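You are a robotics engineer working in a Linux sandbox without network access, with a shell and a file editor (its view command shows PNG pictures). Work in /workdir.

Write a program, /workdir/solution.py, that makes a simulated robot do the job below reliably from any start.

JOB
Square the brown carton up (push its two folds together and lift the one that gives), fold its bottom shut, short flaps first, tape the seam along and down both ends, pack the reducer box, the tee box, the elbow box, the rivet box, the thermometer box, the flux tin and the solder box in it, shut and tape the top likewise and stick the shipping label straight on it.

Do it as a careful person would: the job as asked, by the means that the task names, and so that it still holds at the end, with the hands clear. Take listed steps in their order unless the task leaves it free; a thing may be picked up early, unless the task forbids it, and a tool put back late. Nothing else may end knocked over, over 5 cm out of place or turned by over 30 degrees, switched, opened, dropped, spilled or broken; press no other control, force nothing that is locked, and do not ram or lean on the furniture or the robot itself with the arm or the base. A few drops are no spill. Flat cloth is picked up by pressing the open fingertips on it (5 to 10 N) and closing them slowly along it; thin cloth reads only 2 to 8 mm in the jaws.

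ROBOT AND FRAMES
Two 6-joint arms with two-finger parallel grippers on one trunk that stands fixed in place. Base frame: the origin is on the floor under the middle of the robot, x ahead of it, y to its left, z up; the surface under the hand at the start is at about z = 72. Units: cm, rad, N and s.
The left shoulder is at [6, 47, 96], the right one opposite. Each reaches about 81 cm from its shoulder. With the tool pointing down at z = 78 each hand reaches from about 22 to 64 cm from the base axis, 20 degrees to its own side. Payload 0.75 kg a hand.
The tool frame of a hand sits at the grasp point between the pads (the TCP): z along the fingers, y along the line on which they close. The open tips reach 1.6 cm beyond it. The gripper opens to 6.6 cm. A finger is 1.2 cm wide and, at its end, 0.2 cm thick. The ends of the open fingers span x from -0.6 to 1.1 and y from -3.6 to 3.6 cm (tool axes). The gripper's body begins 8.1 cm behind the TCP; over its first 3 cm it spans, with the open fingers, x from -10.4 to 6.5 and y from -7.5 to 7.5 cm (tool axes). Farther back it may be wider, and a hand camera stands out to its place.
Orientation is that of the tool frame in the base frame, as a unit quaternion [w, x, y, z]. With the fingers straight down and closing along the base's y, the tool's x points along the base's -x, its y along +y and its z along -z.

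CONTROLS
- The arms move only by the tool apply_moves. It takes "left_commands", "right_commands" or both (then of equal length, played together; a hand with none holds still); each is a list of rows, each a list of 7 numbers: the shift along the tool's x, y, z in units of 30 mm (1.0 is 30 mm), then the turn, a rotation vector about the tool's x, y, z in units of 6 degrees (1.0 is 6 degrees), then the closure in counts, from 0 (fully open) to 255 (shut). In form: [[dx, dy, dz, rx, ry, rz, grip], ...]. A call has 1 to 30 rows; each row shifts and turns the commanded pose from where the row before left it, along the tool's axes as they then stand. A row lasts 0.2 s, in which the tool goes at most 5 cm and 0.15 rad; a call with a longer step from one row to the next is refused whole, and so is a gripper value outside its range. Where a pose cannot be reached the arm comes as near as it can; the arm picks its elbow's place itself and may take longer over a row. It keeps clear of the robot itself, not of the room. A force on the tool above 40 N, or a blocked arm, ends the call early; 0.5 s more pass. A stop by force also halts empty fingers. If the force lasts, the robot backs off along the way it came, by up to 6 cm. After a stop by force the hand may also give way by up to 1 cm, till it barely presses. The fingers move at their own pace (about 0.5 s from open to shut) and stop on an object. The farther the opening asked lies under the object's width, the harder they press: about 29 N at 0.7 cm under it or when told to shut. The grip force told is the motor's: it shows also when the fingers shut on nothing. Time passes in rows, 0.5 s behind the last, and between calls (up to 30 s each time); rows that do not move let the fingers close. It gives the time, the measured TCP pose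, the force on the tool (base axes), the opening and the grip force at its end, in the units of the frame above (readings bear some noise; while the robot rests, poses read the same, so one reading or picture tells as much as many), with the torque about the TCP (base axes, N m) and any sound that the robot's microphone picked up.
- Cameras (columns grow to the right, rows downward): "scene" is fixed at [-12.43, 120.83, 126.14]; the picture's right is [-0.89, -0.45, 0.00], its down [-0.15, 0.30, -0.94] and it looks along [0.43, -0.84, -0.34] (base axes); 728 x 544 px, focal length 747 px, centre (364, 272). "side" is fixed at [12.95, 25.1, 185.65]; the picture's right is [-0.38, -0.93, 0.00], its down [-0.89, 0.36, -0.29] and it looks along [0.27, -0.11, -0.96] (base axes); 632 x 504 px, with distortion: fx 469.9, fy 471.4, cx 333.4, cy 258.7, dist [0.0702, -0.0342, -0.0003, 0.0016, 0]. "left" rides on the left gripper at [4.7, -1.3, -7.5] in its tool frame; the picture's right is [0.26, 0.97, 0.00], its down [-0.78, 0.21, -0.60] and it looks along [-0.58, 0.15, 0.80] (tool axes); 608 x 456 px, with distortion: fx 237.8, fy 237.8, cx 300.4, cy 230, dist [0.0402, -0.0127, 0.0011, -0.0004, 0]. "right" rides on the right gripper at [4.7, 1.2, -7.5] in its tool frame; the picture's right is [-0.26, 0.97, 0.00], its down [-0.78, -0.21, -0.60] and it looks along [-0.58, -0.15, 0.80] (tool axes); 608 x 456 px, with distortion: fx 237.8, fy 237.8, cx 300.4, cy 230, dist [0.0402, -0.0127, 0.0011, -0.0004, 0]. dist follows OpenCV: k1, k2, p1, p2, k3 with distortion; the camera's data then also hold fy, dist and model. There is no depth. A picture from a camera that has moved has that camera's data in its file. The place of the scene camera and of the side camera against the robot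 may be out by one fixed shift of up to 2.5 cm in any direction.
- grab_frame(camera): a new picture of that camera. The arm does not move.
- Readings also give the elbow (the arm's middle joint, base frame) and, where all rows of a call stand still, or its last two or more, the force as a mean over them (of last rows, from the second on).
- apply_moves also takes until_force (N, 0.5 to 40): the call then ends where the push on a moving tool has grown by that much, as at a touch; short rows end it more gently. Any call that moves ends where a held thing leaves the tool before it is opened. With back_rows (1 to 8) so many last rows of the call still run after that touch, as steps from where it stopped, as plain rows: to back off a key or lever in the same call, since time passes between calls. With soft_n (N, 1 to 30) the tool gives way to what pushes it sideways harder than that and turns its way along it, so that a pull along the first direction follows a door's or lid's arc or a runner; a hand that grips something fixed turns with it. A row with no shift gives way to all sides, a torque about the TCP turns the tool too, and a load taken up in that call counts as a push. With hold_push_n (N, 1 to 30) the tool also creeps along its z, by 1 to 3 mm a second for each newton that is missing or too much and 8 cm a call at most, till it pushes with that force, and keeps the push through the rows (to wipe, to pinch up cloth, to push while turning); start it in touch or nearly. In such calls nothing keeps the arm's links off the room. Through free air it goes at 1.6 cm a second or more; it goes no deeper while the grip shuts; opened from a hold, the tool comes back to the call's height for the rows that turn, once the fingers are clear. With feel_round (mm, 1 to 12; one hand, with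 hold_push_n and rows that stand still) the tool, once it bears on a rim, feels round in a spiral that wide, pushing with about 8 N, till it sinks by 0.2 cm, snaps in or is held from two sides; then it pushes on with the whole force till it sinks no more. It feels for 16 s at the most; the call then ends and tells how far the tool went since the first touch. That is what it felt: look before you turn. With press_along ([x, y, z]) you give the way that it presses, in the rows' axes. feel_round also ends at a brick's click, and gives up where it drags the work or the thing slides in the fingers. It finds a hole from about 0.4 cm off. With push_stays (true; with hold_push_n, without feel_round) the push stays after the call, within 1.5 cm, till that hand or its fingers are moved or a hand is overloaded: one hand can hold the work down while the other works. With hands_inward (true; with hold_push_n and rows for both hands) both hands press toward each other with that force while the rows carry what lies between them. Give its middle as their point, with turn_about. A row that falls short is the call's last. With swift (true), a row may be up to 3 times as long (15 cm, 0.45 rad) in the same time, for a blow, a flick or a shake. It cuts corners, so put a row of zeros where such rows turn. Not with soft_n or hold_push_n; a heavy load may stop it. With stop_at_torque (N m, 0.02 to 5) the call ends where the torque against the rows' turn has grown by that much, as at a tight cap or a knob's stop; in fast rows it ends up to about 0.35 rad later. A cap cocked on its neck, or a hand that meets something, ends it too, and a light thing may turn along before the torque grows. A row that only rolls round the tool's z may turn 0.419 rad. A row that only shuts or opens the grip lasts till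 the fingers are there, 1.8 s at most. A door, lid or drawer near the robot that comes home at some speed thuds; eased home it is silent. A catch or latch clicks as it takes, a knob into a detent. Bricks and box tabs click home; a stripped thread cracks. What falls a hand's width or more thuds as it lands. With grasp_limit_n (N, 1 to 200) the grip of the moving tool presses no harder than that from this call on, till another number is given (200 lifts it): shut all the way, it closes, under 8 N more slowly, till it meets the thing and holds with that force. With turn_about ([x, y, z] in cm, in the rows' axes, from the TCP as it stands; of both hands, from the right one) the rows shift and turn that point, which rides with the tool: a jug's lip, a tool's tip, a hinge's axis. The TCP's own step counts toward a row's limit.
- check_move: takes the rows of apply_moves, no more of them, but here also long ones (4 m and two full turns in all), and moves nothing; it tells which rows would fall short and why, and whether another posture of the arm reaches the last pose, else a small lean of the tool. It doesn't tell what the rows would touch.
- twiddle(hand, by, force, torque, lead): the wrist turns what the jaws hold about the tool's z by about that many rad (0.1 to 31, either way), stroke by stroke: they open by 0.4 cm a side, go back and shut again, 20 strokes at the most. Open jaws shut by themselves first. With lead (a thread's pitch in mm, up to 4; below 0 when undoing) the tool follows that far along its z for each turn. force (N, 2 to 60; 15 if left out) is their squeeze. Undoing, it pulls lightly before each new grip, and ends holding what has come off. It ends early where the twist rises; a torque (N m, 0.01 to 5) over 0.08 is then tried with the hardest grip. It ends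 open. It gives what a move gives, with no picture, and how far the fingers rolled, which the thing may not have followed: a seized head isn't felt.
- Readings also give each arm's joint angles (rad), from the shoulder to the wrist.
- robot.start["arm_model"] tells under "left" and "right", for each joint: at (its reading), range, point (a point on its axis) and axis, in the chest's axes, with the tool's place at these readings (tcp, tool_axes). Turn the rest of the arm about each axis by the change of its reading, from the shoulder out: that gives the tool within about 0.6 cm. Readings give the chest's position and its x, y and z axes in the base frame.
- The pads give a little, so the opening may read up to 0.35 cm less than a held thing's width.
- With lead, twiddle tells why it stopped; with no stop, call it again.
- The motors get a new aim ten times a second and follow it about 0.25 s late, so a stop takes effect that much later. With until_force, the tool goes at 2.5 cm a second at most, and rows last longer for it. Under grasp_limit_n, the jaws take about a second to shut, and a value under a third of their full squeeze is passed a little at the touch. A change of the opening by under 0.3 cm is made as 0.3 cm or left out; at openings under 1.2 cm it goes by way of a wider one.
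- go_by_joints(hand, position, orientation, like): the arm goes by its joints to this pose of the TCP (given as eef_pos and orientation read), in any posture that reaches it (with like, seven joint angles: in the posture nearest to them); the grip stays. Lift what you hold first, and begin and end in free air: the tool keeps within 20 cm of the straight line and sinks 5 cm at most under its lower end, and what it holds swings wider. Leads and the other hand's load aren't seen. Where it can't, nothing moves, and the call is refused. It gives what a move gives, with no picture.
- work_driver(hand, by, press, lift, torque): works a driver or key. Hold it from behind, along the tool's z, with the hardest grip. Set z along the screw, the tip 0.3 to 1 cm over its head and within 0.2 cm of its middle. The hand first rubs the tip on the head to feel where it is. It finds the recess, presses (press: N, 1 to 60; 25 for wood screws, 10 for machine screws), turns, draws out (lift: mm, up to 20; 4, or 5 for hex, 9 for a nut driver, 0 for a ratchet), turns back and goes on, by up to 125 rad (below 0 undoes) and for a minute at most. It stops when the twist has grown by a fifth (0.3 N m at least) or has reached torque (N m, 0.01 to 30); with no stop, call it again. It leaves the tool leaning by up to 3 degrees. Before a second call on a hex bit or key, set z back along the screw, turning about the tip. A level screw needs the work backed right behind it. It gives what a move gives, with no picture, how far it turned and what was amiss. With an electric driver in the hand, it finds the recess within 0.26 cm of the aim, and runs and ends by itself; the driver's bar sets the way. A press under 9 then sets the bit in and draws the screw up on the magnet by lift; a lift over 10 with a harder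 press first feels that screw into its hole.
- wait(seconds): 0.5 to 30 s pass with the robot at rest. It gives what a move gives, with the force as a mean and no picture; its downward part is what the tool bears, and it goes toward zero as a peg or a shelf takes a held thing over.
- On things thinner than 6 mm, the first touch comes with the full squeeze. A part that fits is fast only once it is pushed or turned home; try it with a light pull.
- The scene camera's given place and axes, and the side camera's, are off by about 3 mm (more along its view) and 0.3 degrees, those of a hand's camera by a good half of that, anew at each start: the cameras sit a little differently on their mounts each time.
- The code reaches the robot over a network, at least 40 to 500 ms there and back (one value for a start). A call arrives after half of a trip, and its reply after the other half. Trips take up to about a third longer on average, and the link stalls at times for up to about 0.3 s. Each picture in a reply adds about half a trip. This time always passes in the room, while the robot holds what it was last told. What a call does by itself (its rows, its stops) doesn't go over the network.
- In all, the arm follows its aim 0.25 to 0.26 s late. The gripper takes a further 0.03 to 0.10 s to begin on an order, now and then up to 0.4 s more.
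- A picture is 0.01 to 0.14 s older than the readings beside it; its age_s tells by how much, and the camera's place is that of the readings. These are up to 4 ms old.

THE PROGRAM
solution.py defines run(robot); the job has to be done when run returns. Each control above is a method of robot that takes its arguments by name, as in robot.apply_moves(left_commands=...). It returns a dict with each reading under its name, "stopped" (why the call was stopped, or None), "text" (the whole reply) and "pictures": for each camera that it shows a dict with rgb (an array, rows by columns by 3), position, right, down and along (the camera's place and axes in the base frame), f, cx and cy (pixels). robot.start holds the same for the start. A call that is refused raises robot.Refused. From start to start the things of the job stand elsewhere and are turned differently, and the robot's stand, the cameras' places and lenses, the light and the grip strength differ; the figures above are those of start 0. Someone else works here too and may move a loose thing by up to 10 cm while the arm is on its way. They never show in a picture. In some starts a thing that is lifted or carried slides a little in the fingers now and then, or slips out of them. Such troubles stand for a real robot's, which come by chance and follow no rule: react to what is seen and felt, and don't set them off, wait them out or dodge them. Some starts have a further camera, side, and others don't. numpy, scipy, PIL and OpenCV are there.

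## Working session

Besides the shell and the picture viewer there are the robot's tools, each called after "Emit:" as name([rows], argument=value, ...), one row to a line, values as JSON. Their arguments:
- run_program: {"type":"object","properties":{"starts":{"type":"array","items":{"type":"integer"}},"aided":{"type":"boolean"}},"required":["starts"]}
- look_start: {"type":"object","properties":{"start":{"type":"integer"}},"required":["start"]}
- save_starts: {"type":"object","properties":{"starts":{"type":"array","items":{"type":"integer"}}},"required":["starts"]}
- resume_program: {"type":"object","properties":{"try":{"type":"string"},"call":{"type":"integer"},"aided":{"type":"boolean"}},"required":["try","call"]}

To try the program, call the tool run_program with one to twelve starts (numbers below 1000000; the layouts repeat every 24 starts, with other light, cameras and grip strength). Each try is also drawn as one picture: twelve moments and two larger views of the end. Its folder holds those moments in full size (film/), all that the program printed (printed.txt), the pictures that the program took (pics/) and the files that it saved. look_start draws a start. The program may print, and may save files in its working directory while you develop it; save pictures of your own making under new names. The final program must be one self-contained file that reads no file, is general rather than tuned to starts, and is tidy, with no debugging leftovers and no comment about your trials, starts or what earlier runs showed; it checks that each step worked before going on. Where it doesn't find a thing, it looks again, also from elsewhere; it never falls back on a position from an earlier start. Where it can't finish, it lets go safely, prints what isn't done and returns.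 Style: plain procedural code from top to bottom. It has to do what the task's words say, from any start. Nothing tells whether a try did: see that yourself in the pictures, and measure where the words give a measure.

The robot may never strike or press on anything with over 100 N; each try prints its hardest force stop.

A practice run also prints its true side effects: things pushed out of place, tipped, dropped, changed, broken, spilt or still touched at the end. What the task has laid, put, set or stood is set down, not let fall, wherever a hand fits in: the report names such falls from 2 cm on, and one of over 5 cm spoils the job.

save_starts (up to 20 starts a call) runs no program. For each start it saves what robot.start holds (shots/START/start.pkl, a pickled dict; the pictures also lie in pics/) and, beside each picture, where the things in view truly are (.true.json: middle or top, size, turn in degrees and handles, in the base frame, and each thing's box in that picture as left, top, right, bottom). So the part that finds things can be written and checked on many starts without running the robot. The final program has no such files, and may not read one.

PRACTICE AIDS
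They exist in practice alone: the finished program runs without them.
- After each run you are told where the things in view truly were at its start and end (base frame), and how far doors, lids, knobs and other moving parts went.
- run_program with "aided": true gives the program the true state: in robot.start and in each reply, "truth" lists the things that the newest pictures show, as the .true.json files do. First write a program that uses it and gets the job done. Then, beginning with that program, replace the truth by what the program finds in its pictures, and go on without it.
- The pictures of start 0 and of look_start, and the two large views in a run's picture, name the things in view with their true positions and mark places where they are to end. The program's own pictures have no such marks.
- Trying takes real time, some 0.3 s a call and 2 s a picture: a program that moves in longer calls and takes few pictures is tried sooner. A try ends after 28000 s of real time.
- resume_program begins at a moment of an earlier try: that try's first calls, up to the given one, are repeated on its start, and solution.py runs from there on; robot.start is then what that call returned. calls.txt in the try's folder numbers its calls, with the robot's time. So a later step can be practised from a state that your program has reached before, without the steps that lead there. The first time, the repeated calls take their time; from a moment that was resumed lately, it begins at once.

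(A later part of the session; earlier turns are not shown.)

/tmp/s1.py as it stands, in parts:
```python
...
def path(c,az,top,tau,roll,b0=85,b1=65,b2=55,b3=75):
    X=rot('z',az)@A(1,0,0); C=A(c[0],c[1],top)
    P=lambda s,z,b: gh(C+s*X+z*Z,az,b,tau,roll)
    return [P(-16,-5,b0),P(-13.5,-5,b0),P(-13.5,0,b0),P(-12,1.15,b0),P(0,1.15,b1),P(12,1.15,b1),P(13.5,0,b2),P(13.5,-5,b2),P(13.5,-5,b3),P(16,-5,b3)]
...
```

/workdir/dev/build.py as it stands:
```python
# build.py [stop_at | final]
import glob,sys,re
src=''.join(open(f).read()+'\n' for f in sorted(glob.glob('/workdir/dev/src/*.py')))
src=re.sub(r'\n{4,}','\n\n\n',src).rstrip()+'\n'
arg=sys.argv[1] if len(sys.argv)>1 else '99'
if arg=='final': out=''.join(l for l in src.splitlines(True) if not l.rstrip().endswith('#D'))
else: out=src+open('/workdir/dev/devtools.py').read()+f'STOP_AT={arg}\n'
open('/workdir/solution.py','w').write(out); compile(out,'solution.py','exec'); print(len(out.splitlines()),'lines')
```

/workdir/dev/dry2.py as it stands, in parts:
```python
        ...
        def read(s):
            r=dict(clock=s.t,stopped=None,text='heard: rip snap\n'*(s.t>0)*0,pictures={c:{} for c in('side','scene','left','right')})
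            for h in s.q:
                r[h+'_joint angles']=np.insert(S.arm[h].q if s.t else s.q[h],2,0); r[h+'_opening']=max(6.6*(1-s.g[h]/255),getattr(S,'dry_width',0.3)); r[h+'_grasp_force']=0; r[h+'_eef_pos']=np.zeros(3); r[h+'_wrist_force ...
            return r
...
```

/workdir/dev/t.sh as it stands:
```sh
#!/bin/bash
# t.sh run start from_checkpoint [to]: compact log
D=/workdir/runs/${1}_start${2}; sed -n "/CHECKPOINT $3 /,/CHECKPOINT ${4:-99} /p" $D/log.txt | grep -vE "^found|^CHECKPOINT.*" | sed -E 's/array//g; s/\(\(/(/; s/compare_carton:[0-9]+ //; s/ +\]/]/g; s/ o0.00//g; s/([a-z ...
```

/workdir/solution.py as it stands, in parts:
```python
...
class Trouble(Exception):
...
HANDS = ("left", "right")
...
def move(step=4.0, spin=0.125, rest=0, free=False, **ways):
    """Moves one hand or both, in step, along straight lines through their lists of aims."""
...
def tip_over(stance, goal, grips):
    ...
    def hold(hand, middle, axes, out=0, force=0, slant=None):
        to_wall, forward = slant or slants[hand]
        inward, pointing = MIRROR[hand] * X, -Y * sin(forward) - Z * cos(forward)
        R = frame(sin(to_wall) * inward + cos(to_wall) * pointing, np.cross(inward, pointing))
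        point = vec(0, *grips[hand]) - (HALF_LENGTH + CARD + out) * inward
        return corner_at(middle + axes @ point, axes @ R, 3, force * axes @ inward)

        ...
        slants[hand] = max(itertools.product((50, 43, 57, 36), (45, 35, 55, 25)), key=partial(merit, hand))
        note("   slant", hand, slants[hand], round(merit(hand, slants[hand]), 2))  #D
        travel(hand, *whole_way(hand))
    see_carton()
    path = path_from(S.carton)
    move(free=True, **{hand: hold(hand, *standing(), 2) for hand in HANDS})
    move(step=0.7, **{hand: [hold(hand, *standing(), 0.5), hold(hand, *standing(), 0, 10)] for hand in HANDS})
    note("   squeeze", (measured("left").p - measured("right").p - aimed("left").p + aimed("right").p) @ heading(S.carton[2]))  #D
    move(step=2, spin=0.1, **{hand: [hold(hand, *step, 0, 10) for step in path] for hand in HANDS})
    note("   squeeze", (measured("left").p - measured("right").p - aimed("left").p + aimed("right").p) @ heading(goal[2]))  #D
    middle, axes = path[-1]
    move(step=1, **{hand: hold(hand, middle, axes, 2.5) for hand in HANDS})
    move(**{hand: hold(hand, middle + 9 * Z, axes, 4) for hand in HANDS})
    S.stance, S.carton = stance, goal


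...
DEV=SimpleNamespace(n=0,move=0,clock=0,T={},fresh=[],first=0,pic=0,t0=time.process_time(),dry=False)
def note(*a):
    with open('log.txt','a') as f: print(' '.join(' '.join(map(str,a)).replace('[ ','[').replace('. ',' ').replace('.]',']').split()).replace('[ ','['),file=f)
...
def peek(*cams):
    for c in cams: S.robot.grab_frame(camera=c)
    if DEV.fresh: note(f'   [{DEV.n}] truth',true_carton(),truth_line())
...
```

Emit:
run_program(starts=[8,16,2,15], aided=true)

```text
start 8: the program ran to its end; ended at 188 s after 84 calls; force stops 0; side effects: none; picture: runs/068_start8/film.png
truly, at the start (base frame, cm): brown carton middle [45.4, 2.7, 72.2], turned -90.0 degrees; reducer box middle [32.1, 45.3, 75.2], turned 9.0 degrees; brown carton inside top [41.0, 2.7, 80.8], turned -90.0 degrees; tee box middle [42.4, 46.7, 74.8], turned 4.0 degrees; elbow box middle [33.1, 37.6, 74.6], turned 8.0 degrees; rivet box middle [43.5, 39.0, 74.5], turned 11.0 degrees; thermometer box middle [34.2, 29.9, 74.7], turned 5.0 degrees; flux tin middle [44.5, 31.2, 74.6], turned 7.0 degrees; solder box middle [35.2, 22.1, 75.0], turned 10.0 degrees; shipping label middle [54.9, -49.4, 80.7], turned -80.0 degrees; brown carton front bottom flap middle [36.1, 2.7, 72.2], turned to 0.0 degrees (shut 90.0, open 0.0); brown carton left bottom flap middle [36.4, 6.2, 72.9], turned to 0.0 degrees (shut 90.0, open 0.0); brown carton back bottom flap middle [36.1, -14.3, 73.2], turned to 0.0 degrees (shut 90.0, open 0.0); brown carton left wall middle [45.4, 6.2, 72.9], turned to 2.0 degrees (shut 90.0, open 0.0); order board middle [38.8, 34.4, 72.6], turned 7.0 degrees; brown carton back wall middle [45.5, -14.3, 73.2], turned to 178.0 degrees (shut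 90.0, open 0.0)
truly, at the end (base frame, cm): brown carton middle [38.8, 0.3, 72.3], turned -85.0 degrees; reducer box middle [32.1, 45.3, 75.2], turned 9.0 degrees; tee box middle [42.4, 46.7, 74.8], turned 4.0 degrees; elbow box middle [33.1, 37.6, 74.6], turned 8.0 degrees; rivet box middle [43.5, 39.0, 74.5], turned 11.0 degrees; thermometer box middle [34.2, 29.9, 74.7], turned 5.0 degrees; flux tin middle [44.5, 31.2, 74.6], turned 7.0 degrees; solder box middle [35.2, 22.1, 75.0], turned 10.0 degrees; shipping label middle [54.9, -49.4, 80.7], turned -80.0 degrees; brown carton back top flap middle [48.6, 0.0, 89.4], turned to 0.1 degrees (shut 90.0, open 0.0); brown carton left wall middle [37.9, 11.9, 80.9], turned to 86.0 degrees (shut 90.0, open 0.0); brown carton back wall middle [39.2, -0.8, 89.6], turned to 94.0 degrees (shut 90.0, open 0.0); brown carton left bottom flap middle [31.2, 7.7, 80.8], turned to 55.8 degrees (shut 90.0, open 0.0); brown carton right top flap middle [49.1, -11.6, 80.7], turned to 0.3 degrees (shut 90.0, open 0.0); brown carton back bottom flap middle [29.9, -1.7, 89.7], turned to 0.1 degrees (shut 90.0, open 0.0); brown carton left top flap middle [46.9, 12.7, 80.8], turned to -0.1 degrees (shut 90.0, open 0.0)
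truly, parts that move: brown carton front bottom flap turns from 90 (shut) to 0 (open) degrees: 0 at the start, 0 to 0.1 on the way, 0.1 at the end; brown carton left bottom flap turns from 90 (shut) to 0 (open) degrees: 0 at the start, 0 to 106 on the way, 55.8 at the end; brown carton back bottom flap turns from 90 (shut) to 0 (open) degrees: 0 at the start, 0 to 0.1 on the way, 0.1 at the end; brown carton left wall turns from 90 (shut) to 0 (open) degrees: 2 at the start, 2 to 91.9 on the way, 86 at the end; brown carton back wall turns from 90 (shut) to 0 (open) degrees: 178 at the start, 88.1 to 178 on the way, 94 at the end; brown carton back top flap turns from 90 (shut) to 0 (open) degrees: 0 at the start, 0 to 0.1 on the way, 0.1 at the end; brown carton right bottom flap turns from 90 (shut) to 0 (open) degrees: -0 at the start, -0 to -0 on the way, -0 at the end; brown carton right wall turns from 90 (shut) to 0 (open) degrees: 2 at the start, 2 to 91.9 on the way, 85.9 at the end
Could not fold the far bottom flap: the fingers have missed the far flap

start 16: the program ran to its end; ended at 183 s after 90 calls; force stops 1, the hardest at 46 N; side effects: carton back bottom is still touched; carton front bottom is still touched; picture: runs/068_start16/film.png
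truly, at the start (base frame, cm): brown carton middle [42.2, 13.8, 72.2], turned -87.0 degrees; reducer box middle [55.7, 44.0, 75.2], turned -88.0 degrees; brown carton inside top [37.7, 13.6, 80.8], turned -87.0 degrees; tee box middle [55.8, 33.6, 74.8], turned -93.0 degrees; elbow box middle [47.9, 43.9, 74.6], turned -89.0 degrees; rivet box middle [48.0, 33.5, 74.5], turned -86.0 degrees; thermometer box middle [40.1, 43.8, 74.7], turned -92.0 degrees; flux tin middle [40.2, 33.4, 74.6], turned -90.0 degrees; solder box middle [32.3, 43.8, 75.0], turned -87.0 degrees; shipping label middle [52.8, -39.1, 80.7], turned -95.0 degrees; brown carton back bottom flap middle [33.8, -3.7, 73.2], turned to 0.0 degrees (shut 90.0, open 0.0); brown carton front bottom flap middle [32.8, 13.3, 72.2], turned to 0.0 degrees (shut 90.0, open 0.0); brown carton back wall middle [43.1, -3.1, 73.2], turned to 178.0 degrees (shut 90.0, open 0.0); order board middle [44.0, 38.7, 72.6], turned -90.0 degrees; brown carton left bottom flap middle [33.0, 16.8, 72.9], turned to 0.0 degrees (shut 90.0, open 0.0); brown carton left wall middle [42.0, 17.3, 72.9], turned to 2.0 degrees (shut 90.0, open 0.0)
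truly, at the end (base frame, cm): brown carton middle [21.6, -6.7, 85.6], turned -71.0 degrees; reducer box middle [55.7, 44.0, 75.2], turned -88.0 degrees; brown carton inside top [29.7, -3.8, 90.1], turned -71.0 degrees; tee box middle [55.8, 33.6, 74.8], turned -93.0 degrees; elbow box middle [47.9, 43.9, 74.6], turned -89.0 degrees; rivet box middle [48.0, 33.5, 74.5], turned -86.0 degrees; thermometer box middle [40.1, 43.8, 74.7], turned -92.0 degrees; flux tin middle [40.2, 33.4, 74.6], turned -90.0 degrees; solder box middle [32.3, 43.8, 75.0], turned -87.0 degrees; shipping label middle [52.8, -39.1, 80.7], turned -95.0 degrees; brown carton back bottom flap middle [36.9, -1.4, 94.9], turned to 15.8 degrees (shut 90.0, open 0.0); brown carton back wall middle [38.0, -1.0, 85.6], turned to 90.6 degrees (shut 90.0, open 0.0); brown carton left bottom flap middle [27.1, 3.6, 91.1], turned to 79.2 degrees (shut 90.0, open 0.0); brown carton front bottom flap middle [22.0, -6.5, 95.0], turned to 6.4 degrees (shut 90.0, open 0.0); brown carton right bottom flap middle [32.4, -11.3, 90.9], turned to 82.8 degrees (shut 90.0, open 0.0); brown carton left wall middle [25.7, 7.6, 85.6], turned to 89.4 degrees (shut 90.0, open 0.0)
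truly, parts that move: brown carton back bottom flap turns from 90 (shut) to 0 (open) degrees: 0 at the start, -1.6 to 51.3 on the way, 15.8 at the end; brown carton front bottom flap turns from 90 (shut) to 0 (open) degrees: 0 at the start, -2.7 to 6.7 on the way, 6.4 at the end; brown carton back wall turns from 90 (shut) to 0 (open) degrees: 178 at the start, 89.7 to 178 on the way, 90.6 at the end; brown carton left bottom flap turns from 90 (shut) to 0 (open) degrees: 0 at the start, 0 to 106.6 on the way, 79.2 at the end; brown carton left wall turns from 90 (shut) to 0 (open) degrees: 2 at the start, 2 to 91 on the way, 89.4 at the end; brown carton left top flap turns from 90 (shut) to 0 (open) degrees: 0 at the start, -0.4 to 0 on the way, -0.4 at the end; brown carton front top flap turns from 90 (shut) to 0 (open) degrees: 0 at the start, 0 to 0 on the way, 0 at the end; brown carton right bottom flap turns from 90 (shut) to 0 (open) degrees: -0 at the start, -0 to 120.1 on the way, 82.8 at the end
Could not turn the carton for the bottom seam: stopped in row 4 (right hand): the force on the tool passed its limit at 46 N (the readings are from after the stop); the commanded pose is now the measured one

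start 2: the program ran to its end; ended at 179 s after 89 calls; force stops 0; side effects: carton back top is still touched; picture: runs/068_start2/film.png
truly, at the start (base frame, cm): brown carton middle [49.9, 16.2, 72.2], turned -95.0 degrees; reducer box middle [34.9, 38.4, 75.2], turned 94.0 degrees; brown carton inside top [45.5, 16.5, 80.8], turned -95.0 degrees; tee box middle [34.5, 48.7, 74.8], turned 89.0 degrees; elbow box middle [42.7, 38.6, 74.6], turned 93.0 degrees; rivet box middle [42.3, 49.0, 74.5], turned 96.0 degrees; thermometer box middle [50.5, 38.9, 74.7], turned 90.0 degrees; flux tin middle [50.1, 49.3, 74.6], turned 92.0 degrees; solder box middle [58.3, 39.2, 75.0], turned 95.0 degrees; shipping label middle [61.6, -34.2, 80.7], turned -91.0 degrees; brown carton back bottom flap middle [39.2, 0.0, 73.2], turned to 0.0 degrees (shut 90.0, open 0.0); brown carton back wall middle [48.6, -0.8, 73.2], turned to 178.0 degrees (shut 90.0, open 0.0); brown carton front bottom flap middle [40.6, 16.9, 72.2], turned to 0.0 degrees (shut 90.0, open 0.0); brown carton left bottom flap middle [41.3, 20.4, 72.9], turned to 0.0 degrees (shut 90.0, open 0.0); order board middle [46.4, 44.0, 72.6], turned 92.0 degrees; brown carton left wall middle [50.2, 19.7, 72.9], turned to 2.0 degrees (shut 90.0, open 0.0)
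truly, at the end (base frame, cm): brown carton middle [39.4, 2.8, 72.6], turned -82.0 degrees; reducer box middle [34.9, 38.4, 75.2], turned 94.0 degrees; tee box middle [34.5, 48.7, 74.8], turned 89.0 degrees; elbow box middle [42.7, 38.6, 74.6], turned 93.0 degrees; rivet box middle [42.3, 49.0, 74.5], turned 96.0 degrees; thermometer box middle [50.5, 38.9, 74.7], turned 90.0 degrees; flux tin middle [50.1, 49.3, 74.6], turned 92.0 degrees; solder box middle [58.3, 39.2, 75.0], turned 95.0 degrees; shipping label middle [61.6, -34.2, 80.7], turned -91.0 degrees; brown carton back top flap middle [50.1, 2.6, 88.5], turned to 7.4 degrees (shut 90.0, open 0.0); brown carton left wall middle [38.4, 14.1, 81.2], turned to 83.9 degrees (shut 90.0, open 0.0); brown carton right top flap middle [50.8, -8.7, 80.5], turned to 0.8 degrees (shut 90.0, open 0.0); brown carton back wall middle [41.0, 1.2, 89.8], turned to 96.1 degrees (shut 90.0, open 0.0); brown carton left bottom flap middle [32.0, 9.5, 81.3], turned to 57.2 degrees (shut 90.0, open 0.0); brown carton right wall middle [41.9, -10.0, 81.2], turned to 83.9 degrees (shut 90.0, open 0.0); brown carton back bottom flap middle [31.7, -0.1, 90.6], turned to -0.7 degrees (shut 90.0, open 0.0)
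truly, parts that move: brown carton back bottom flap turns from 90 (shut) to 0 (open) degrees: 0 at the start, -1.3 to 0 on the way, -0.7 at the end; brown carton back wall turns from 90 (shut) to 0 (open) degrees: 178 at the start, 85 to 178 on the way, 96.1 at the end; brown carton front bottom flap turns from 90 (shut) to 0 (open) degrees: 0 at the start, 0 to 0.2 on the way, 0.2 at the end; brown carton left bottom flap turns from 90 (shut) to 0 (open) degrees: 0 at the start, 0 to 107 on the way, 57.2 at the end; brown carton left wall turns from 90 (shut) to 0 (open) degrees: 2 at the start, 2 to 95 on the way, 83.9 at the end; brown carton left top flap turns from 90 (shut) to 0 (open) degrees: 0 at the start, -0.6 to 0 on the way, -0.4 at the end; brown carton right bottom flap turns from 90 (shut) to 0 (open) degrees: -0 at the start, -0 to -0 on the way, -0 at the end; brown carton right wall turns from 90 (shut) to 0 (open) degrees: 2 at the start, 2 to 95 on the way, 83.9 at the end
Could not fold the far bottom flap: the fingers have missed the far flap

start 15: the program ran to its end; ended at 189 s after 89 calls; force stops 0; side effects: carton back is still touched; picture: runs/068_start15/film.png
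truly, at the start (base frame, cm): brown carton middle [45.1, 7.8, 72.2], turned -88.0 degrees; reducer box middle [39.8, 29.0, 75.2], turned 103.0 degrees; brown carton inside top [40.6, 7.7, 80.8], turned -88.0 degrees; tee box middle [37.7, 39.2, 74.8], turned 98.0 degrees; elbow box middle [47.4, 30.5, 74.6], turned 102.0 degrees; rivet box middle [45.4, 40.7, 74.5], turned 105.0 degrees; thermometer box middle [55.1, 32.1, 74.7], turned 99.0 degrees; flux tin middle [53.0, 42.3, 74.6], turned 101.0 degrees; solder box middle [62.7, 33.6, 75.0], turned 104.0 degrees; shipping label middle [54.9, -43.6, 80.7], turned -94.0 degrees; order board middle [50.2, 36.4, 72.6], turned 101.0 degrees; brown carton back bottom flap middle [36.2, -9.4, 73.2], turned to 0.0 degrees (shut 90.0, open 0.0); brown carton front bottom flap middle [35.7, 7.6, 72.2], turned to 0.0 degrees (shut 90.0, open 0.0); brown carton left bottom flap middle [36.0, 11.1, 72.9], turned to 0.0 degrees (shut 90.0, open 0.0); brown carton back wall middle [45.6, -9.2, 73.2], turned to 178.0 degrees (shut 90.0, open 0.0); brown carton left wall middle [45.0, 11.3, 72.9], turned to 2.0 degrees (shut 90.0, open 0.0)
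truly, at the end (base frame, cm): brown carton middle [40.2, 0.0, 72.4], turned -87.0 degrees; reducer box middle [39.8, 29.0, 75.2], turned 103.0 degrees; tee box middle [37.7, 39.2, 74.8], turned 98.0 degrees; elbow box middle [47.4, 30.5, 74.6], turned 102.0 degrees; rivet box middle [45.4, 40.7, 74.5], turned 105.0 degrees; thermometer box middle [55.1, 32.1, 74.7], turned 99.0 degrees; flux tin middle [53.0, 42.3, 74.6], turned 101.0 degrees; solder box middle [62.7, 33.6, 75.0], turned 104.0 degrees; shipping label middle [54.9, -43.6, 80.7], turned -94.0 degrees; brown carton back top flap middle [50.3, -1.2, 89.2], turned to 1.6 degrees (shut 90.0, open 0.0); brown carton left wall middle [39.8, 11.3, 81.0], turned to 84.0 degrees (shut 90.0, open 0.0); brown carton back wall middle [40.9, -1.7, 89.6], turned to 96.0 degrees (shut 90.0, open 0.0); brown carton right top flap middle [50.3, -12.5, 80.6], turned to 0.1 degrees (shut 90.0, open 0.0); brown carton left bottom flap middle [32.8, 7.4, 80.9], turned to 53.4 degrees (shut 90.0, open 0.0); brown carton left top flap middle [48.8, 11.8, 80.7], turned to 0.0 degrees (shut 90.0, open 0.0); brown carton back bottom flap middle [31.6, -2.3, 89.9], turned to 1.2 degrees (shut 90.0, open 0.0)
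truly, parts that move: brown carton back bottom flap turns from 90 (shut) to 0 (open) degrees: 0 at the start, 0 to 3.3 on the way, 1.2 at the end; brown carton front bottom flap turns from 90 (shut) to 0 (open) degrees: 0 at the start, 0 to 1.1 on the way, 1.1 at the end; brown carton left bottom flap turns from 90 (shut) to 0 (open) degrees: 0 at the start, 0 to 106.7 on the way, 53.4 at the end; brown carton back wall turns from 90 (shut) to 0 (open) degrees: 178 at the start, 88 to 178 on the way, 96 at the end; brown carton left wall turns from 90 (shut) to 0 (open) degrees: 2 at the start, 2 to 92 on the way, 84 at the end; brown carton right bottom flap turns from 90 (shut) to 0 (open) degrees: -0 at the start, -0 to -0 on the way, -0 at the end; brown carton right wall turns from 90 (shut) to 0 (open) degrees: 2 at the start, 2 to 92 on the way, 84.2 at the end; brown carton left top flap turns from 90 (shut) to 0 (open) degrees: 0 at the start, 0 to 0 on the way, 0 at the end
Could not fold the far bottom flap: the fingers have missed the far flap
```

```bash
cd /workdir; W=230 dev/t.sh 068 8 2 5 | head -60; ls runs/068_start8/v/*.png | xargs -n1 basename | tr '\n' ' '
```

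```text
[39 87] pin:1279 l p[40.1 3.7 94.2] d[-0.2 -0.2 -0.2] a0 F[1 0 2] o4.00
[40 90] pin:1280 l p[40.7 4 91.3] d[0.4 0 0.9] a1 F[-4 2 26] o4.00
[41 93] unpin:1286 r p[39.2 -17.2 96.5] d[-0.1 -0.1 -0.3] a0 F[1 2 -3] o6.60
[42 97] pin:1279 r p[38.5 -6.1 94.4] d[-0 -0.2 -0.2] a1 F[0 1 2] o6.00
[43 100] pin:1280 r p[38.5 -5.9 90.9] d[-0 0 0.4] a1 F[-1 -6 21] o6.00
[44 103] unpin:1286 l p[40.1 5.9 95.7] d[-0 -0.1 -0.7] a1 F[0 -1 -4] o4.00
[45 104] lock_squa:1301 l p[40.2 6 102] d[0.1 0 -0.4] a0 F[0 0 -4] o4.00
[46 108] lock_squa:1301 l p[30.1 21.8 88.2] d[0.4 0 -0.2] a1 F[1 -2 2] o4.00
[47 110] lock_squa:1301 l p[29.6 11.9 82.1] d[-0.1 0.1 -0.4] a1 F[-3 2 4]
[48] SEEN lock_squa:1302 [40.8 -5.6 92.7] [0 0 0 0] 0.81 moved [0.1 -1 0] err [0.6 -0.1 0.7] z 80.85 left wall=87
[49 115] lock_squa:1305 l p[35.2 1.4 82.1] d[-1.5 -0.7 -0.3] a2 F[-11 3 6]
[50] SEEN lock_squa:1306 [42.4 -6.7 88.7] [100 0 0 0] 0.73 moved [1.6 -1.1 -4] err [0.5 0.1 0.7] z 80.85 left b=73 left wall=88
lock angle 74
[51 120] lock_squa:1305 l p[38.3 1.3 81.7] d[-0.6 0 -0.7] a1 F[-8 4 3]
[52] SEEN lock_squa:1306 [42.4 -6.7 88.3] [100 0 0 0] 0.73 moved [0 0 -0.4] err [0.5 0.1 0.3] z 80.85 left b=106 left wall=88
lock angle 104
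[53 124] lock_squa:1312 l p[33.4 12.6 82] d[0.3 0.1 -0.4] a1 F[0 -2 -3]
[54 127] unpin:1286 r p[38.4 -8.1 96.3] d[-0.1 -0.1 -0.2] a0 F[0 1 -4] o6.00
slant left (43, 45) 0.48
[55 130] tip_over:1355 l p[40.3 11.1 86.9] d[-0 0.3 -0.5] a1 F[-3 3 2] o3.00
slant right (50, 45) 0.5
[56 134] tip_over:1355 r p[39.3 -24 94.2] d[-0.1 0 -1.1] a2 F[4 2 -2] o6.00
[57 135] tip_over:1355 r p[39 -24.3 88.6] d[-0.5 -0.2 -0.7] a1 F[-1 0 1] o3.00
[58] SEEN tip_over:1356 [42.1 -6.7 88.9] [55 0 0 0] 0.86 moved [-0.2 0 0.6] err [0.5 0.1 -0.1] z 80.9 left b=56 left wall=87
[59 138] tip_over:1358 l p[40.3 9.6 80.4] d[0.4 0.4 0.1] a1 F[-3 3 4] o3.00 r p[39.5 -22.4 82.1] d[0.1 0.1 -0.1] a0 F[-2 -2 3] o3.00
[60 140] tip_over:1359 l p[39.3 6.7 80.4] d[-0.6 -0.5 -0] a2 F[-4 11 3] o3.01 r p[39.2 -20.4 82.1] d[-0.2 0.2 -0.2] a1 F[-2 -10 0] o3.01
squeeze -0.7596262532049276
[61 145] tip_over:1361 l p[38.1 12.2 88.3] d[-0.4 -0.7 0.3] a2 F[0 10 1] o3.00 r p[40.3 -14.6 88.2] d[-0.1 0.3 0.3] a1 F[-0 -10 2] o3.00
squeeze -0.984520713558771
[62 147] tip_over:1364 l p[38.5 15.3 87.7] d[-0.1 -0.1 -0.3] a0 F[6 -4 -3] o3.00 r p[40.3 -17.8 87.5] d[-0.1 -0.3 -0.4] a1 F[6 2 -4] o3.00
[63 148] tip_over:1365 l p[38.5 16.6 96.7] d[-0 -0.2 -0.3] a1 F[-0 -0 -4] o3.00 r p[40.4 -19.2 96.3] d[-0 -0.3 -0.5] a1 F[1 1 -3] o3.00
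[64] SEEN stand_up:1371 [39.8 0.3 95.4] [44 0 0 0] 0.46 moved [0.8 1.4 5.4] err [0.8 0.6 0.4] z 80.95 left b=56 left wall=86
[65 151] fold_shor:1432 r p[40.4 -19.2 102.4] d[-0 -0.2 -0.4] a1 F[1 0 -3] o3.00
[66 155] fold_shor:1432 r p[41.4 -17.4 100.2] d[0 -0.2 -1.5] a2 F[1 0 -2] o3.00
[67 157] fold_shor:1432 r p[41.5 -17.3 101.4] d[0.1 -0.1 -0.3] a1 F[2 1 -2]
[68 158] fold_shor:1438 l p[38.5 16.8 102.9] d[-0 -0.1 -0] a1 F[0 -2 -4] o3.00
[69 163] fold_shor:1438 l p[37.5 10.4 103.7] d[0.2 -0.1 -1.6] a2 F[1 -1 -4] o3.00
[70 164] fold_shor:1438 l p[37.3 10.5 99.2] d[-0 -0.1 -0.1] a0 F[1 -0 2] o6.60
[71] SEEN fold_shor:1439 [39.8 0.2 95.8] [44 0 0 0] 0.39 moved [0 -0.1 0.4] err [0.8 0.4 0.8] z 80.95 left b=56 left wall=86
[72 166] fold_shor:1441 r p[41.3 -15.5 98.1] d[-0.1 -0.2 -0.1] a1 F[0 -0 3] l p[37.1 10.3 96.1] d[-0.1 -0 -0.2] a0 F[0 -1 3] o6.60
[73 169] fold_shor:1446 l p[37.1 9.7 90.4] d[-0.2 0.1 -0.6] a1 F[-4 4 -1] o6.60
[74 174] fold_shor:1447 r p[40.6 -7 91.1] d[0.1 0.3 1.3] a1 F[-5 -2 16]
[75] truth ([39 , -0.3, 80.9]), 95.0) left b=56 left wall=86
[76 178] fold_shor:1450 r p[49.2 -6.8 102.3] d[0.1 -0.1 -0.2] a1 F[-9 -7 -5] o5.01
[77] SEEN fold_shor:1452 [39.8 0 95.4] [90 34 0 0] 0.42 moved [0 -0.1 -0.4] err [0.8 0.3 0.4] z 80.95 left b=56 left wall=86
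002_left.png 003_right.png 005_left.png 006_right.png 008_left.png 009_right.png 011_left.png 012_right.png 014_left.png 015_right.png 017_left.png 018_right.png 019_side.png 026_side.png 038_side.png 048_side.png 050_side.png 052_side.png 058_side.png 064_side.png 071_side.png 075_side.png 077_side.png 083_side.png 084_scene.png 
```

View /workdir/runs/068_start8/film.png

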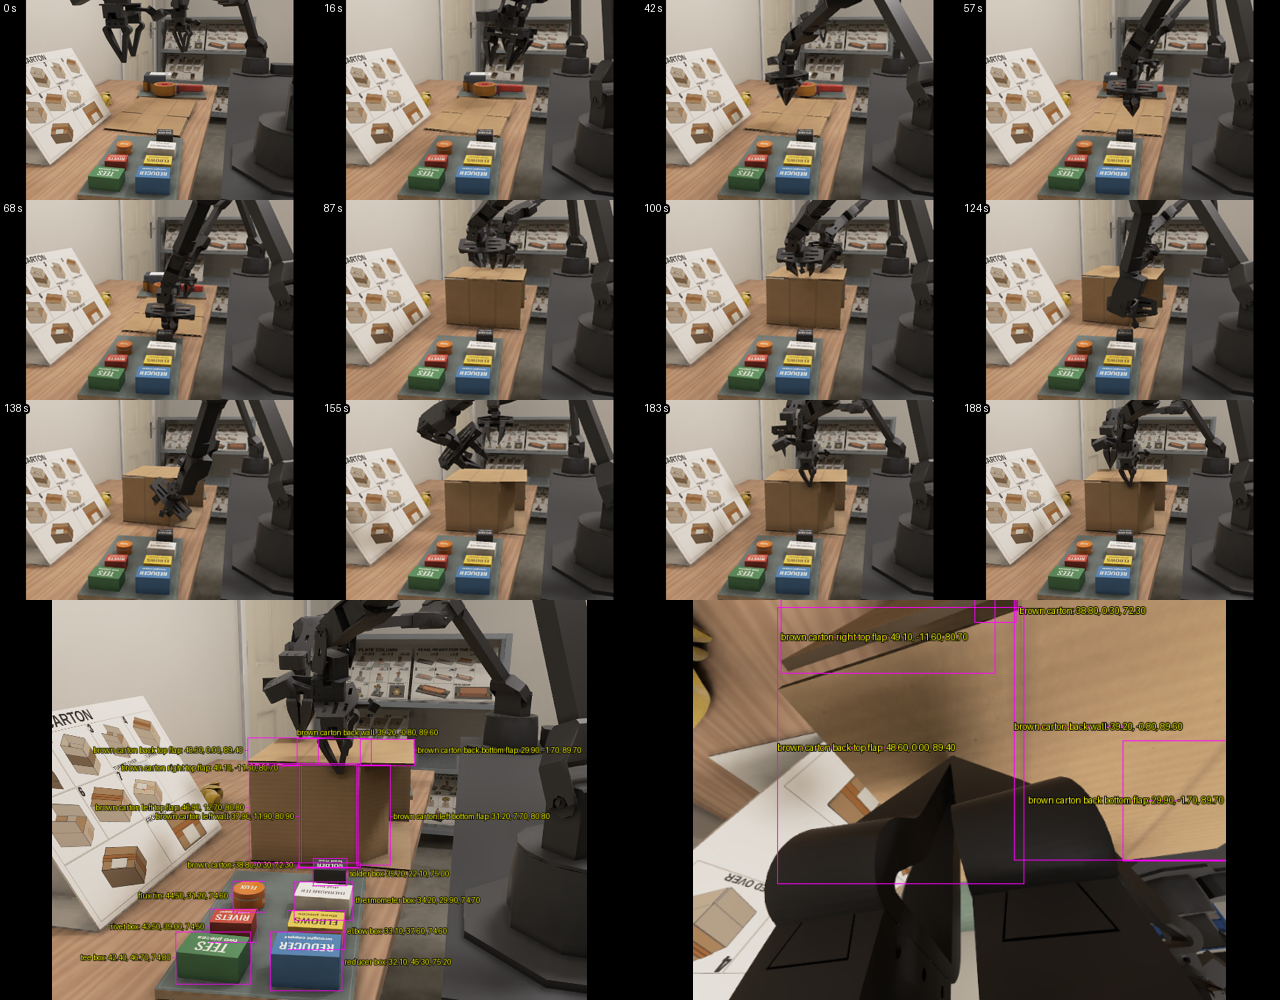

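```bash
cd /workdir; for s in 16 2 15; do echo == $s; P="slant|squeeze|tip_over:13(59|61)|stand_up|lock angle|SEEN tip" W=200 dev/t.sh 068 $s 2 4; done; for s in 16 2; do echo == 067 $s; P="slant|squeeze|SEEN" W=200 dev/t.sh 067 $s 3 4; done;  W=200 dev/t.sh 068 16 5 9; sed -n 1,30p dev/e9.py | cut -c1-200
```

```text
== 16
lock angle 106
slant left (50, 45) 0.5
slant right (50, 45) 0.5
[54] SEEN tip_over:1356 [43 6 88.6] [55 0 0 0] 0.91 moved [-0.1 -0.7 0.4] err [-0.1 -0.6 -0.4] z 80.9 left b=54 left wall=86
[56 119] tip_over:1359 l p[40.6 19.6 80] d[-0.3 -0.4 -0.3] a1 F[-3 11 3] o2.99 r p[39.7 -7.5 82.2] d[-0.6 0.4 -0.1] a1 F[-3 -11 4] o3.02
squeeze -0.7796168190801407
[57 124] tip_over:1361 l p[38.1 12.7 87.8] d[-0.3 -0.3 -0.1] a2 F[-6 12 4] o2.99 r p[40.1 -14.6 88.3] d[-0.3 0.4 0.4] a2 F[-6 -13 8] o2.91
squeeze -0.7087257322696949
[60] SEEN stand_up:1371 [38.6 -1.4 87.8] [54 0 0 0] 0.53 moved [-0.4 -0.4 -2.2] err [0.1 -0.2 -3.2] z 85.6 left b=54 left wall=86
== 2
lock angle 98
lock angle 104
slant left (43, 45) 0.46
slant right (50, 45) 0.5
[63] SEEN tip_over:1356 [39.9 8.6 87] [55 0 0 0] 0.68 moved [0.1 -0.9 1] err [0.5 -0.4 1] z 80.9 left b=58 left wall=87
[65 138] tip_over:1359 l p[37.9 22.6 80.2] d[-0.2 0 -0.2] a1 F[-2 11 2] o2.99 r p[36.7 -5.1 82.2] d[-0.1 0.1 -0.1] a0 F[-4 -12 6] o2.99
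squeeze -0.09179458712295213
[66 143] tip_over:1361 l p[38.3 15 88] d[-0.3 -0.3 -0] a2 F[0 10 2] o2.99 r p[40.3 -12.3 87.7] d[-0.1 0.2 -0.2] a1 F[-5 -12 2] o2.99
squeeze -0.5127776735195386
[69] SEEN stand_up:1371 [41.4 1.2 97] [64 0 0 0] 0.40 moved [2.4 -0.2 7] err [2.3 -1 0] z 80.95 left wall=86
== 15
lock angle 47
lock angle 102
slant left (43, 45) 0.46
slant right (50, 45) 0.5
[65] SEEN tip_over:1356 [43.6 0.1 87.2] [55 0 0 0] 0.93 moved [-0.8 -0.1 0.4] err [-0.4 -0.6 0.2] z 80.9 left b=54 left wall=86
[67 147] tip_over:1359 l p[41.4 13.8 80.3] d[-0.3 -0.3 -0.1] a1 F[-2 12 3] o3.01 r p[40.4 -13.4 82.2] d[-0.2 0.3 -0.1] a1 F[-2 -10 3] o3.00
squeeze -0.5691774383117769
[68 153] tip_over:1361 l p[38 12.4 88.1] d[-0.5 -0.5 0.1] a2 F[-3 9 1] o3.00 r p[40 -14.6 87.7] d[-0.4 0.3 -0.1] a1 F[-5 -10 3] o2.99
squeeze -0.8351408767731687
[71] SEEN stand_up:1371 [41.9 -0.5 93.4] [36 0 0 0] 0.44 moved [2.9 0.5 3.4] err [1.4 0.2 0.4] z 80.95 left b=54 left wall=85
== 067 16
slant left (50, 45) 0.4
slant right (50, 45) 0.39
[62] SEEN [46.8 4.2 81.2] [55 0 0 0] 0.81 moved [2.2 -2 -9.6] err [-0.2 -1.1 0.2] z 80.95 left b=38 left wall=83
squeeze -0.9003548418925923
squeeze -0.709440667608078
[68] SEEN [39.6 -1.7 88.8] [36 0 0 0] 0.37 moved [0.6 -0.7 -1.2] err [-0.1 -0.4 -6.2] z 85.6 front b=-3 left b=38 left wall=83
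== 067 2
slant left (50, 45) 0.4
slant right (50, 45) 0.39
[71] SEEN [41.2 6.9 79.1] [55 0 0 0] 0.58 moved [1.6 -2.8 -9] err [0.6 -1.2 -0.9] z 80.95 left b=42 left wall=84
squeeze -0.11942457356566603
squeeze -0.12701662631750033
[77] SEEN [38.8 1.6 90.4] [44 0 0 0] 0.53 moved [-0.2 0.1 0.4] err [0.3 -0 -0.6] z 85.6 front b=-3 left b=42 left wall=84
[74 156] fold_far_:1458 r p[44 -8.1 95.8] d[-0.3 -0.1 -0.4] a1 F[-7 -7 -2] o3.97
[75 157] fold_far_:1460 r p[44.3 -8.1 96] d[-0.1 -0.1 -0.2] a0 F[-7 -7 -2] o3.97
[76 158] fold_far_:1460 r p[44.4 -8 96.2] d[0.1 0.1 0] a0 F[-5 -4 -0] o3.97
[77 160] fold_far_:1461 r p[44.5 -8 92.5] d[0.2 0.1 0.5] a1 F[3 3 17] o2.61
[78 162] fold_far_:1462 r p[44.9 -7.9 92.5] d[0.1 0 0.5] a1 F[-7 -6 7] o0.29
[79 165] fold_far_:1464 r p[43.5 -7.7 92.1] d[-0.1 0.4 0.5] a1 F[-0 2 8] o0.32
[80] truth ([35.5, -1.7, 85.6]), 98.0) back b=45 left b=94 left wall=89 right b=89
[81 169] fold_far_:1467 l p[38.8 5.9 97.5] d[0.1 -0 -0.5] a1 F[6 -6 0]
[82 170] fold_far_:1468 l p[37.9 6.1 97] d[0.3 0.3 0.2] a1 F[8 -4 4]
[83 171] fold_far_:1469 r p[43.1 -7.8 92.3] d[-0.2 0.4 0.4] a1 F[0 4 1] o1.34
[84 175] fold_far_:1472 r p[41.4 -20.6 102.8] d[0.2 -0 -0.1] a0 F[1 0 -4] o4.00
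[85 177] fold_far_:1473 l p[36.5 6.2 92.1] d[0.8 0.6 -0.3] a1 F[4 1 4]
[86 180] turn_for_:1481 r p[27.5 -10.4 103.4] d[-0 -0 0.3] a0 F[0 1 3] o4.99
[87] SEEN turn_for_:1482 [32.1 -3.5 106] [90 90 88 0] 0.33 moved [-3.1 -1.8 8.6] err [2.3 0.6 -3] z 85.6 back b=24 left b=79 left wall=88 right b=94
[88 182] turn_for_:1483 r p[27.2 -12.7 101.3] d[1.4 0.4 6.2] a5 F[-1 -3 4] o5.01 STOP row 4 (right hand): the force on the tool passed its limit at 46 N (the readings are from after the
TROUBLE turn the carton for the bottom seam stopped in row 4 (right hand): the force on the tool passed its limit at 46 N (the readings are from after the stop); the commanded pose is now the measured
[90] truth ([29.8, -3.9, 85.6]), 109.0) back b=16 front b=6 left b=79 left wall=89 right b=83
def run(robot):
    again(robot,8,69)
    O,B=boxpose(); ex,ey,n=B.T; note(O,B.ravel())
    RLb=B.T@wallhand(ex,unit(ey-n)); RRb=B.T@wallhand(-ex,unit(ey-n)); g=gcount(3)
    def L(O,B,out=0,f=0): return edge(O+B@A(-12.35-out,-2,-1),B@RLb,g,f*B[:,0])
    def R_(O,B,out=0,f=0): return edge(O+B@A(12.35+out,-2,1),B@RRb,g,-f*B[:,0])
    B1=rot('z',-90); O1=A(40,-4,82)
    path=[(O+1*Z,B),(O1,B1)]
    for th in (15,30,45,60,75,90):
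        t=np.radians(th); path.append((A(40,-4,72+13.55*np.sin(t)+8.85*np.cos(t)+1),B1@rot('x',-th)))
    B2=B1@rot('x',-90)
    path+=[(A(40,-4,86),B2),(A(40,-4,85.55),B2)]
    q=plan(left=[L(O+6*Z,B,3),L(O,B)]+[L(*p) for p in path],right=[R_(O+6*Z,B,4),R_(O,B)]+[R_(*p) for p in path])
    go('back',left=(S.cmd['left'][0]+A(-3,3,0),))
    go('up',left=[(S.cmd['left'][0]+A(-2,8,2),),(S.cmd['left'][0]+A(-2,12,14),)],right=(S.cmd['right'][0]+A(0,-14,4),))
    go('above',joint=q,free=True,left=L(O+8*Z,B,3),right=R_(O+8*Z,B,3))
    go('low',free=True,left=L(O,B,2),right=R_(O,B,2))
    ck('beside')
    go('in',step=0.7,left=[L(O,B,0.5),L(O,B,0,10)],right=[R_(O,B,0.5),R_(O,B,0,10)]); snap('scene'); state()
    for i,j in ((0,2),(2,5),(5,8),(8,10)):
        go('carry',step=2,ang=0.1,left=[L(*p,0,10) for p in path[i:j]],right=[R_(*p,0,10) for p in path[i:j]]); snap('scene'); state()
    ck('stood')
    go('out',step=1,left=L(*path[-1],3),right=R_(*path[-1],3)); snap('scene','side'); state()
    ck('free')
```

```bash
cd /workdir/dev; python3 build.py 4; python3 - <<'E'
s=open('/workdir/solution.py').read()
s=s.replace('''    move(step=2, spin=0.1, **{hand: [hold(hand, *step, 0, 10) for step in path] for hand in HANDS})
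''','''    for i,j in ((0,2),(2,4),(4,6),(6,9)):
        move(step=2, spin=0.1, **{hand: [hold(hand, *step, 0, 10) for step in path[i:j]] for hand in HANDS}); peek("scene"); note(DEV.T["brown carton"].get("tilt"))
        if i==0: peek("left","right")
''')
open('/workdir/solution.py','w').write(s)
E
ls ../runs/068_start8/ck; cat /tmp/d2 | awk '/^==/{delete s} !s[$0]++' | grep -vE "stick_label.*-0.1|plan.* [01]\.[5-9][0-9]?$|plan.* 1\.[0-9]*$" | cut -c1-110 | head -120
```

```text
2066 lines
00_0_0.0.pkl
01_16_25.3.pkl
02_37_84.1.pkl
03_54_126.9.pkl
04_63_148.4.pkl
05_76_177.5.pkl
== 19 time 858 cpu 12
  MARGIN right 0.11 [0.5 0.4 1.7 -2.9 -0.9 0.5] [0 0.2 1.4 -2.9 -1.5 -1.7] [1.6 0.7 1.8 0.8 -0.4 1.1]
  CLEAR take_gun:1625 right fixed 0.0
  CLEAR put_gun_back:1634 right fixed 0.0
  plan thermometer box (1, 2, 0) -0.17
  MARGIN left -0.17 [-0.1 0.6 1.6 0.2 0.6 -0.4] [-0.1 0.3 0.2 -0.5 0.4 -0.5] [1 1.2 1.6 0.3 2.4 2.4]
  LIMIT pack:1851 left joint 5 -0.17
  STRETCH pack:1851 left 0.23
  LIMIT pack:1852 left joint 5 -0.08
  LIMIT pack:1855 left joint 5 -0.17
  STRETCH pack:1855 left 0.23
  ROUTE left -inf 3.0
  TROUBLE the left hand finds no clear way
  CLEAR pack:1851 left fixed -4.3
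  MARGIN right 0.11 [0.5 0.4 1.7 -2.9 -0.9 0.5] [0.4 0.3 1.5 -2.9 -1 -1.5] [1.6 0.8 1.9 0.7 -0.6 0.8]
  CLEAR take_gun:1625 right fixed -2.0
  CLEAR put_gun_back:1633 right fixed -0.3
  CLEAR put_gun_back:1634 right fixed -2.0
  CLEAR put_gun_back:1635 right fixed -1.9
== 23 time 860 cpu 11
  BODY lock_square:1305 left [20.8 33.6 87.6] 6.0
  BODY lock_square:1312 left [20.6 34.9 87.6] 5.8
  STRETCH fold_near_flap:1500 right 0.23
  MARGIN right 0.12 [0.5 0.4 1.8 -2.9 -0.9 0.5] [0.1 0.3 1.3 -2.9 -1.5 -1.8] [1.6 0.7 1.8 0.9 -0.4 1.1]
  CLEAR take_gun:1625 right fixed -1.7
  CLEAR put_gun_back:1633 right fixed -0.5
  CLEAR put_gun_back:1634 right fixed -1.7
  CLEAR put_gun_back:1635 right fixed -1.2
  CLEAR tip_over:1359 right tape gun 0.0
  CLEAR pack:1851 left fixed -0.1
  MARGIN right 0.12 [0.5 0.4 1.8 -2.9 -0.9 0.5] [0.1 0.4 1.4 -2.9 -1.5 -1.6] [1.6 0.8 1.8 0.8 -0.6 0.8]
  CLEAR take_gun:1625 right fixed -3.5
  CLEAR start_tape:1674 right fixed -0.5
  CLEAR start_tape:1676 right fixed -0.1
  CLEAR put_gun_back:1633 right fixed -1.3
  CLEAR put_gun_back:1634 right fixed -3.6
  CLEAR put_gun_back:1635 right fixed -3.0
== 22 time 853 cpu 11
== 0 time 842 cpu 11
== 1 time 854 cpu 11
  BODY stick_label:1889 right [21.8 -27.2 85.7] 5.5
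== 3 time 857 cpu 12
  CLEAR take_gun:1625 right fixed -0.8
  CLEAR put_gun_back:1634 right fixed -0.8
  CLEAR put_gun_back:1635 right fixed -0.0
  CLEAR take_gun:1625 right fixed -1.9
  CLEAR put_gun_back:1633 right fixed -0.5
  CLEAR put_gun_back:1634 right fixed -1.9
  CLEAR put_gun_back:1635 right fixed -1.6
  CLEAR stick_label:1905 right tape gun 0.3
== 5 time 859 cpu 12
  plan tee box (-1, 2, -12) 0.35
  MARGIN left 0.07 [-0 0.3 2 -0.5 0.5 -2.8] [-0 0.1 0.9 -0.8 0.3 -3 ] [1 0.9 2 -0.3 1.8 -0.2]
  BODY stick_label:1889 right [21.6 -38.2 85.7] 5.3
== 6 time 863 cpu 12
  CLEAR take_gun:1625 right fixed -1.3
  CLEAR put_gun_back:1633 right fixed 0.2
  CLEAR put_gun_back:1634 right fixed -1.3
  CLEAR put_gun_back:1635 right fixed -1.0
  CLEAR stick_label:1900 right tape gun 0.3
  CLEAR stick_label:1904 right tape gun 0.1
  CLEAR stick_label:1905 right tape gun -0.0
== 7 time 842 cpu 13
  CLEAR pack:1846 left order board 0.1
  BODY stick_label:1889 right [21.8 -32.2 85.7] 5.5
== 9 time 852 cpu 27
  CLEAR pack:1846 left order board 0.1
== 11 time 863 cpu 12
  CLEAR pack:1851 left fixed 0.2
== 12 time 850 cpu 12
  CLEAR take_gun:1625 right fixed -1.5
  CLEAR put_gun_back:1634 right fixed -1.8
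  CLEAR put_gun_back:1635 right fixed -1.8
== 13 time 850 cpu 11
== 14 time 856 cpu 13
  CLEAR take_gun:1625 right fixed -0.5
  CLEAR put_gun_back:1634 right fixed -0.2
  CLEAR put_gun_back:1635 right fixed -0.2
== 17 time 857 cpu 12
  CLEAR take_gun:1625 right fixed -1.5
  CLEAR put_gun_back:1633 right fixed 0.2
  CLEAR put_gun_back:1634 right fixed -1.5
  CLEAR put_gun_back:1635 right fixed -0.7
  CLEAR take_gun:1625 right fixed -2.1
  CLEAR put_gun_back:1633 right fixed -0.4
  CLEAR put_gun_back:1634 right fixed -2.0
== 18 time 861 cpu 12
  CLEAR take_gun:1625 right fixed -0.3
  CLEAR put_gun_back:1634 right fixed -0.3
== 20 time 860 cpu 13
  CLEAR take_gun:1625 right fixed -1.8
  CLEAR put_gun_back:1633 right fixed -0.3
  CLEAR put_gun_back:1634 right fixed -1.7
  CLEAR put_gun_back:1635 right fixed -0.0
== 21 time 852 cpu 13
```

Emit:
resume_program(try="068_start8", call=54, aided=true)

```text
start 8: the program ran to its end; ended at 156 s after 19 calls; force stops 0; side effects: none; picture: runs/069_start8/film.png
truly, at the start (base frame, cm): brown carton middle [45.4, 2.7, 72.2], turned -90.0 degrees; reducer box middle [32.1, 45.3, 75.2], turned 9.0 degrees; brown carton inside top [41.0, 2.7, 80.8], turned -90.0 degrees; tee box middle [42.4, 46.7, 74.8], turned 4.0 degrees; elbow box middle [33.1, 37.6, 74.6], turned 8.0 degrees; rivet box middle [43.5, 39.0, 74.5], turned 11.0 degrees; thermometer box middle [34.2, 29.9, 74.7], turned 5.0 degrees; flux tin middle [44.5, 31.2, 74.6], turned 7.0 degrees; solder box middle [35.2, 22.1, 75.0], turned 10.0 degrees; shipping label middle [54.9, -49.4, 80.7], turned -80.0 degrees; brown carton front bottom flap middle [36.1, 2.7, 72.2], turned to 0.0 degrees (shut 90.0, open 0.0); brown carton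 left bottom flap middle [36.4, 6.2, 72.9], turned to 0.0 degrees (shut 90.0, open 0.0); brown carton back bottom flap middle [36.1, -14.3, 73.2], turned to 0.0 degrees (shut 90.0, open 0.0); brown carton left wall middle [45.4, 6.2, 72.9], turned to 2.0 degrees (shut 90.0, open 0.0); order board middle [38.8, 34.4, 72.6], turned 7.0 degrees; brown carton back wall middle [45.5, -14.3, 73.2], turned to 178.0 degrees (shut 90.0, open 0.0)
truly, at the end (base frame, cm): brown carton middle [38.1, -0.3, 72.3], turned -83.0 degrees; reducer box middle [32.1, 45.3, 75.2], turned 9.0 degrees; tee box middle [42.4, 46.7, 74.8], turned 4.0 degrees; elbow box middle [33.1, 37.6, 74.6], turned 8.0 degrees; rivet box middle [43.5, 39.0, 74.5], turned 11.0 degrees; thermometer box middle [34.2, 29.9, 74.7], turned 5.0 degrees; flux tin middle [44.5, 31.2, 74.6], turned 7.0 degrees; solder box middle [35.2, 22.1, 75.0], turned 10.0 degrees; shipping label middle [54.9, -49.4, 80.7], turned -80.0 degrees; brown carton right wall middle [39.9, -13.0, 81.0], turned to 85.4 degrees (shut 90.0, open 0.0); brown carton left wall middle [36.9, 11.2, 81.0], turned to 85.4 degrees (shut 90.0, open 0.0); brown carton left top flap middle [45.9, 12.3, 80.8], turned to -0.1 degrees (shut 90.0, open 0.0); brown carton right bottom flap middle [31.0, -14.1, 81.1], turned to -0.0 degrees (shut 90.0, open 0.0); brown carton back wall middle [38.7, -1.6, 89.6], turned to 94.6 degrees (shut 90.0, open 0.0); brown carton right top flap middle [48.8, -11.9, 80.7], turned to 0.3 degrees (shut 90.0, open 0.0); brown carton left bottom flap middle [30.3, 6.8, 80.9], turned to 55.5 degrees (shut 90.0, open 0.0)
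truly, parts that move: brown carton front bottom flap turns from 90 (shut) to 0 (open) degrees: 0 at the start, 0 to 0.1 on the way, 0.1 at the end; brown carton left bottom flap turns from 90 (shut) to 0 (open) degrees: 0 at the start, 0 to 106 on the way, 55.5 at the end; brown carton back bottom flap turns from 90 (shut) to 0 (open) degrees: 0 at the start, 0 to 0 on the way, 0 at the end; brown carton left wall turns from 90 (shut) to 0 (open) degrees: 2 at the start, 2 to 91.9 on the way, 85.4 at the end; brown carton back wall turns from 90 (shut) to 0 (open) degrees: 178 at the start, 88.1 to 178 on the way, 94.6 at the end; brown carton back top flap turns from 90 (shut) to 0 (open) degrees: 0 at the start, 0 to 0 on the way, 0 at the end; brown carton left top flap turns from 90 (shut) to 0 (open) degrees: 0 at the start, -0.1 to 0 on the way, -0.1 at the end; brown carton front top flap turns from 90 (shut) to 0 (open) degrees: 0 at the start, 0 to 0 on the way, 0 at the end
```

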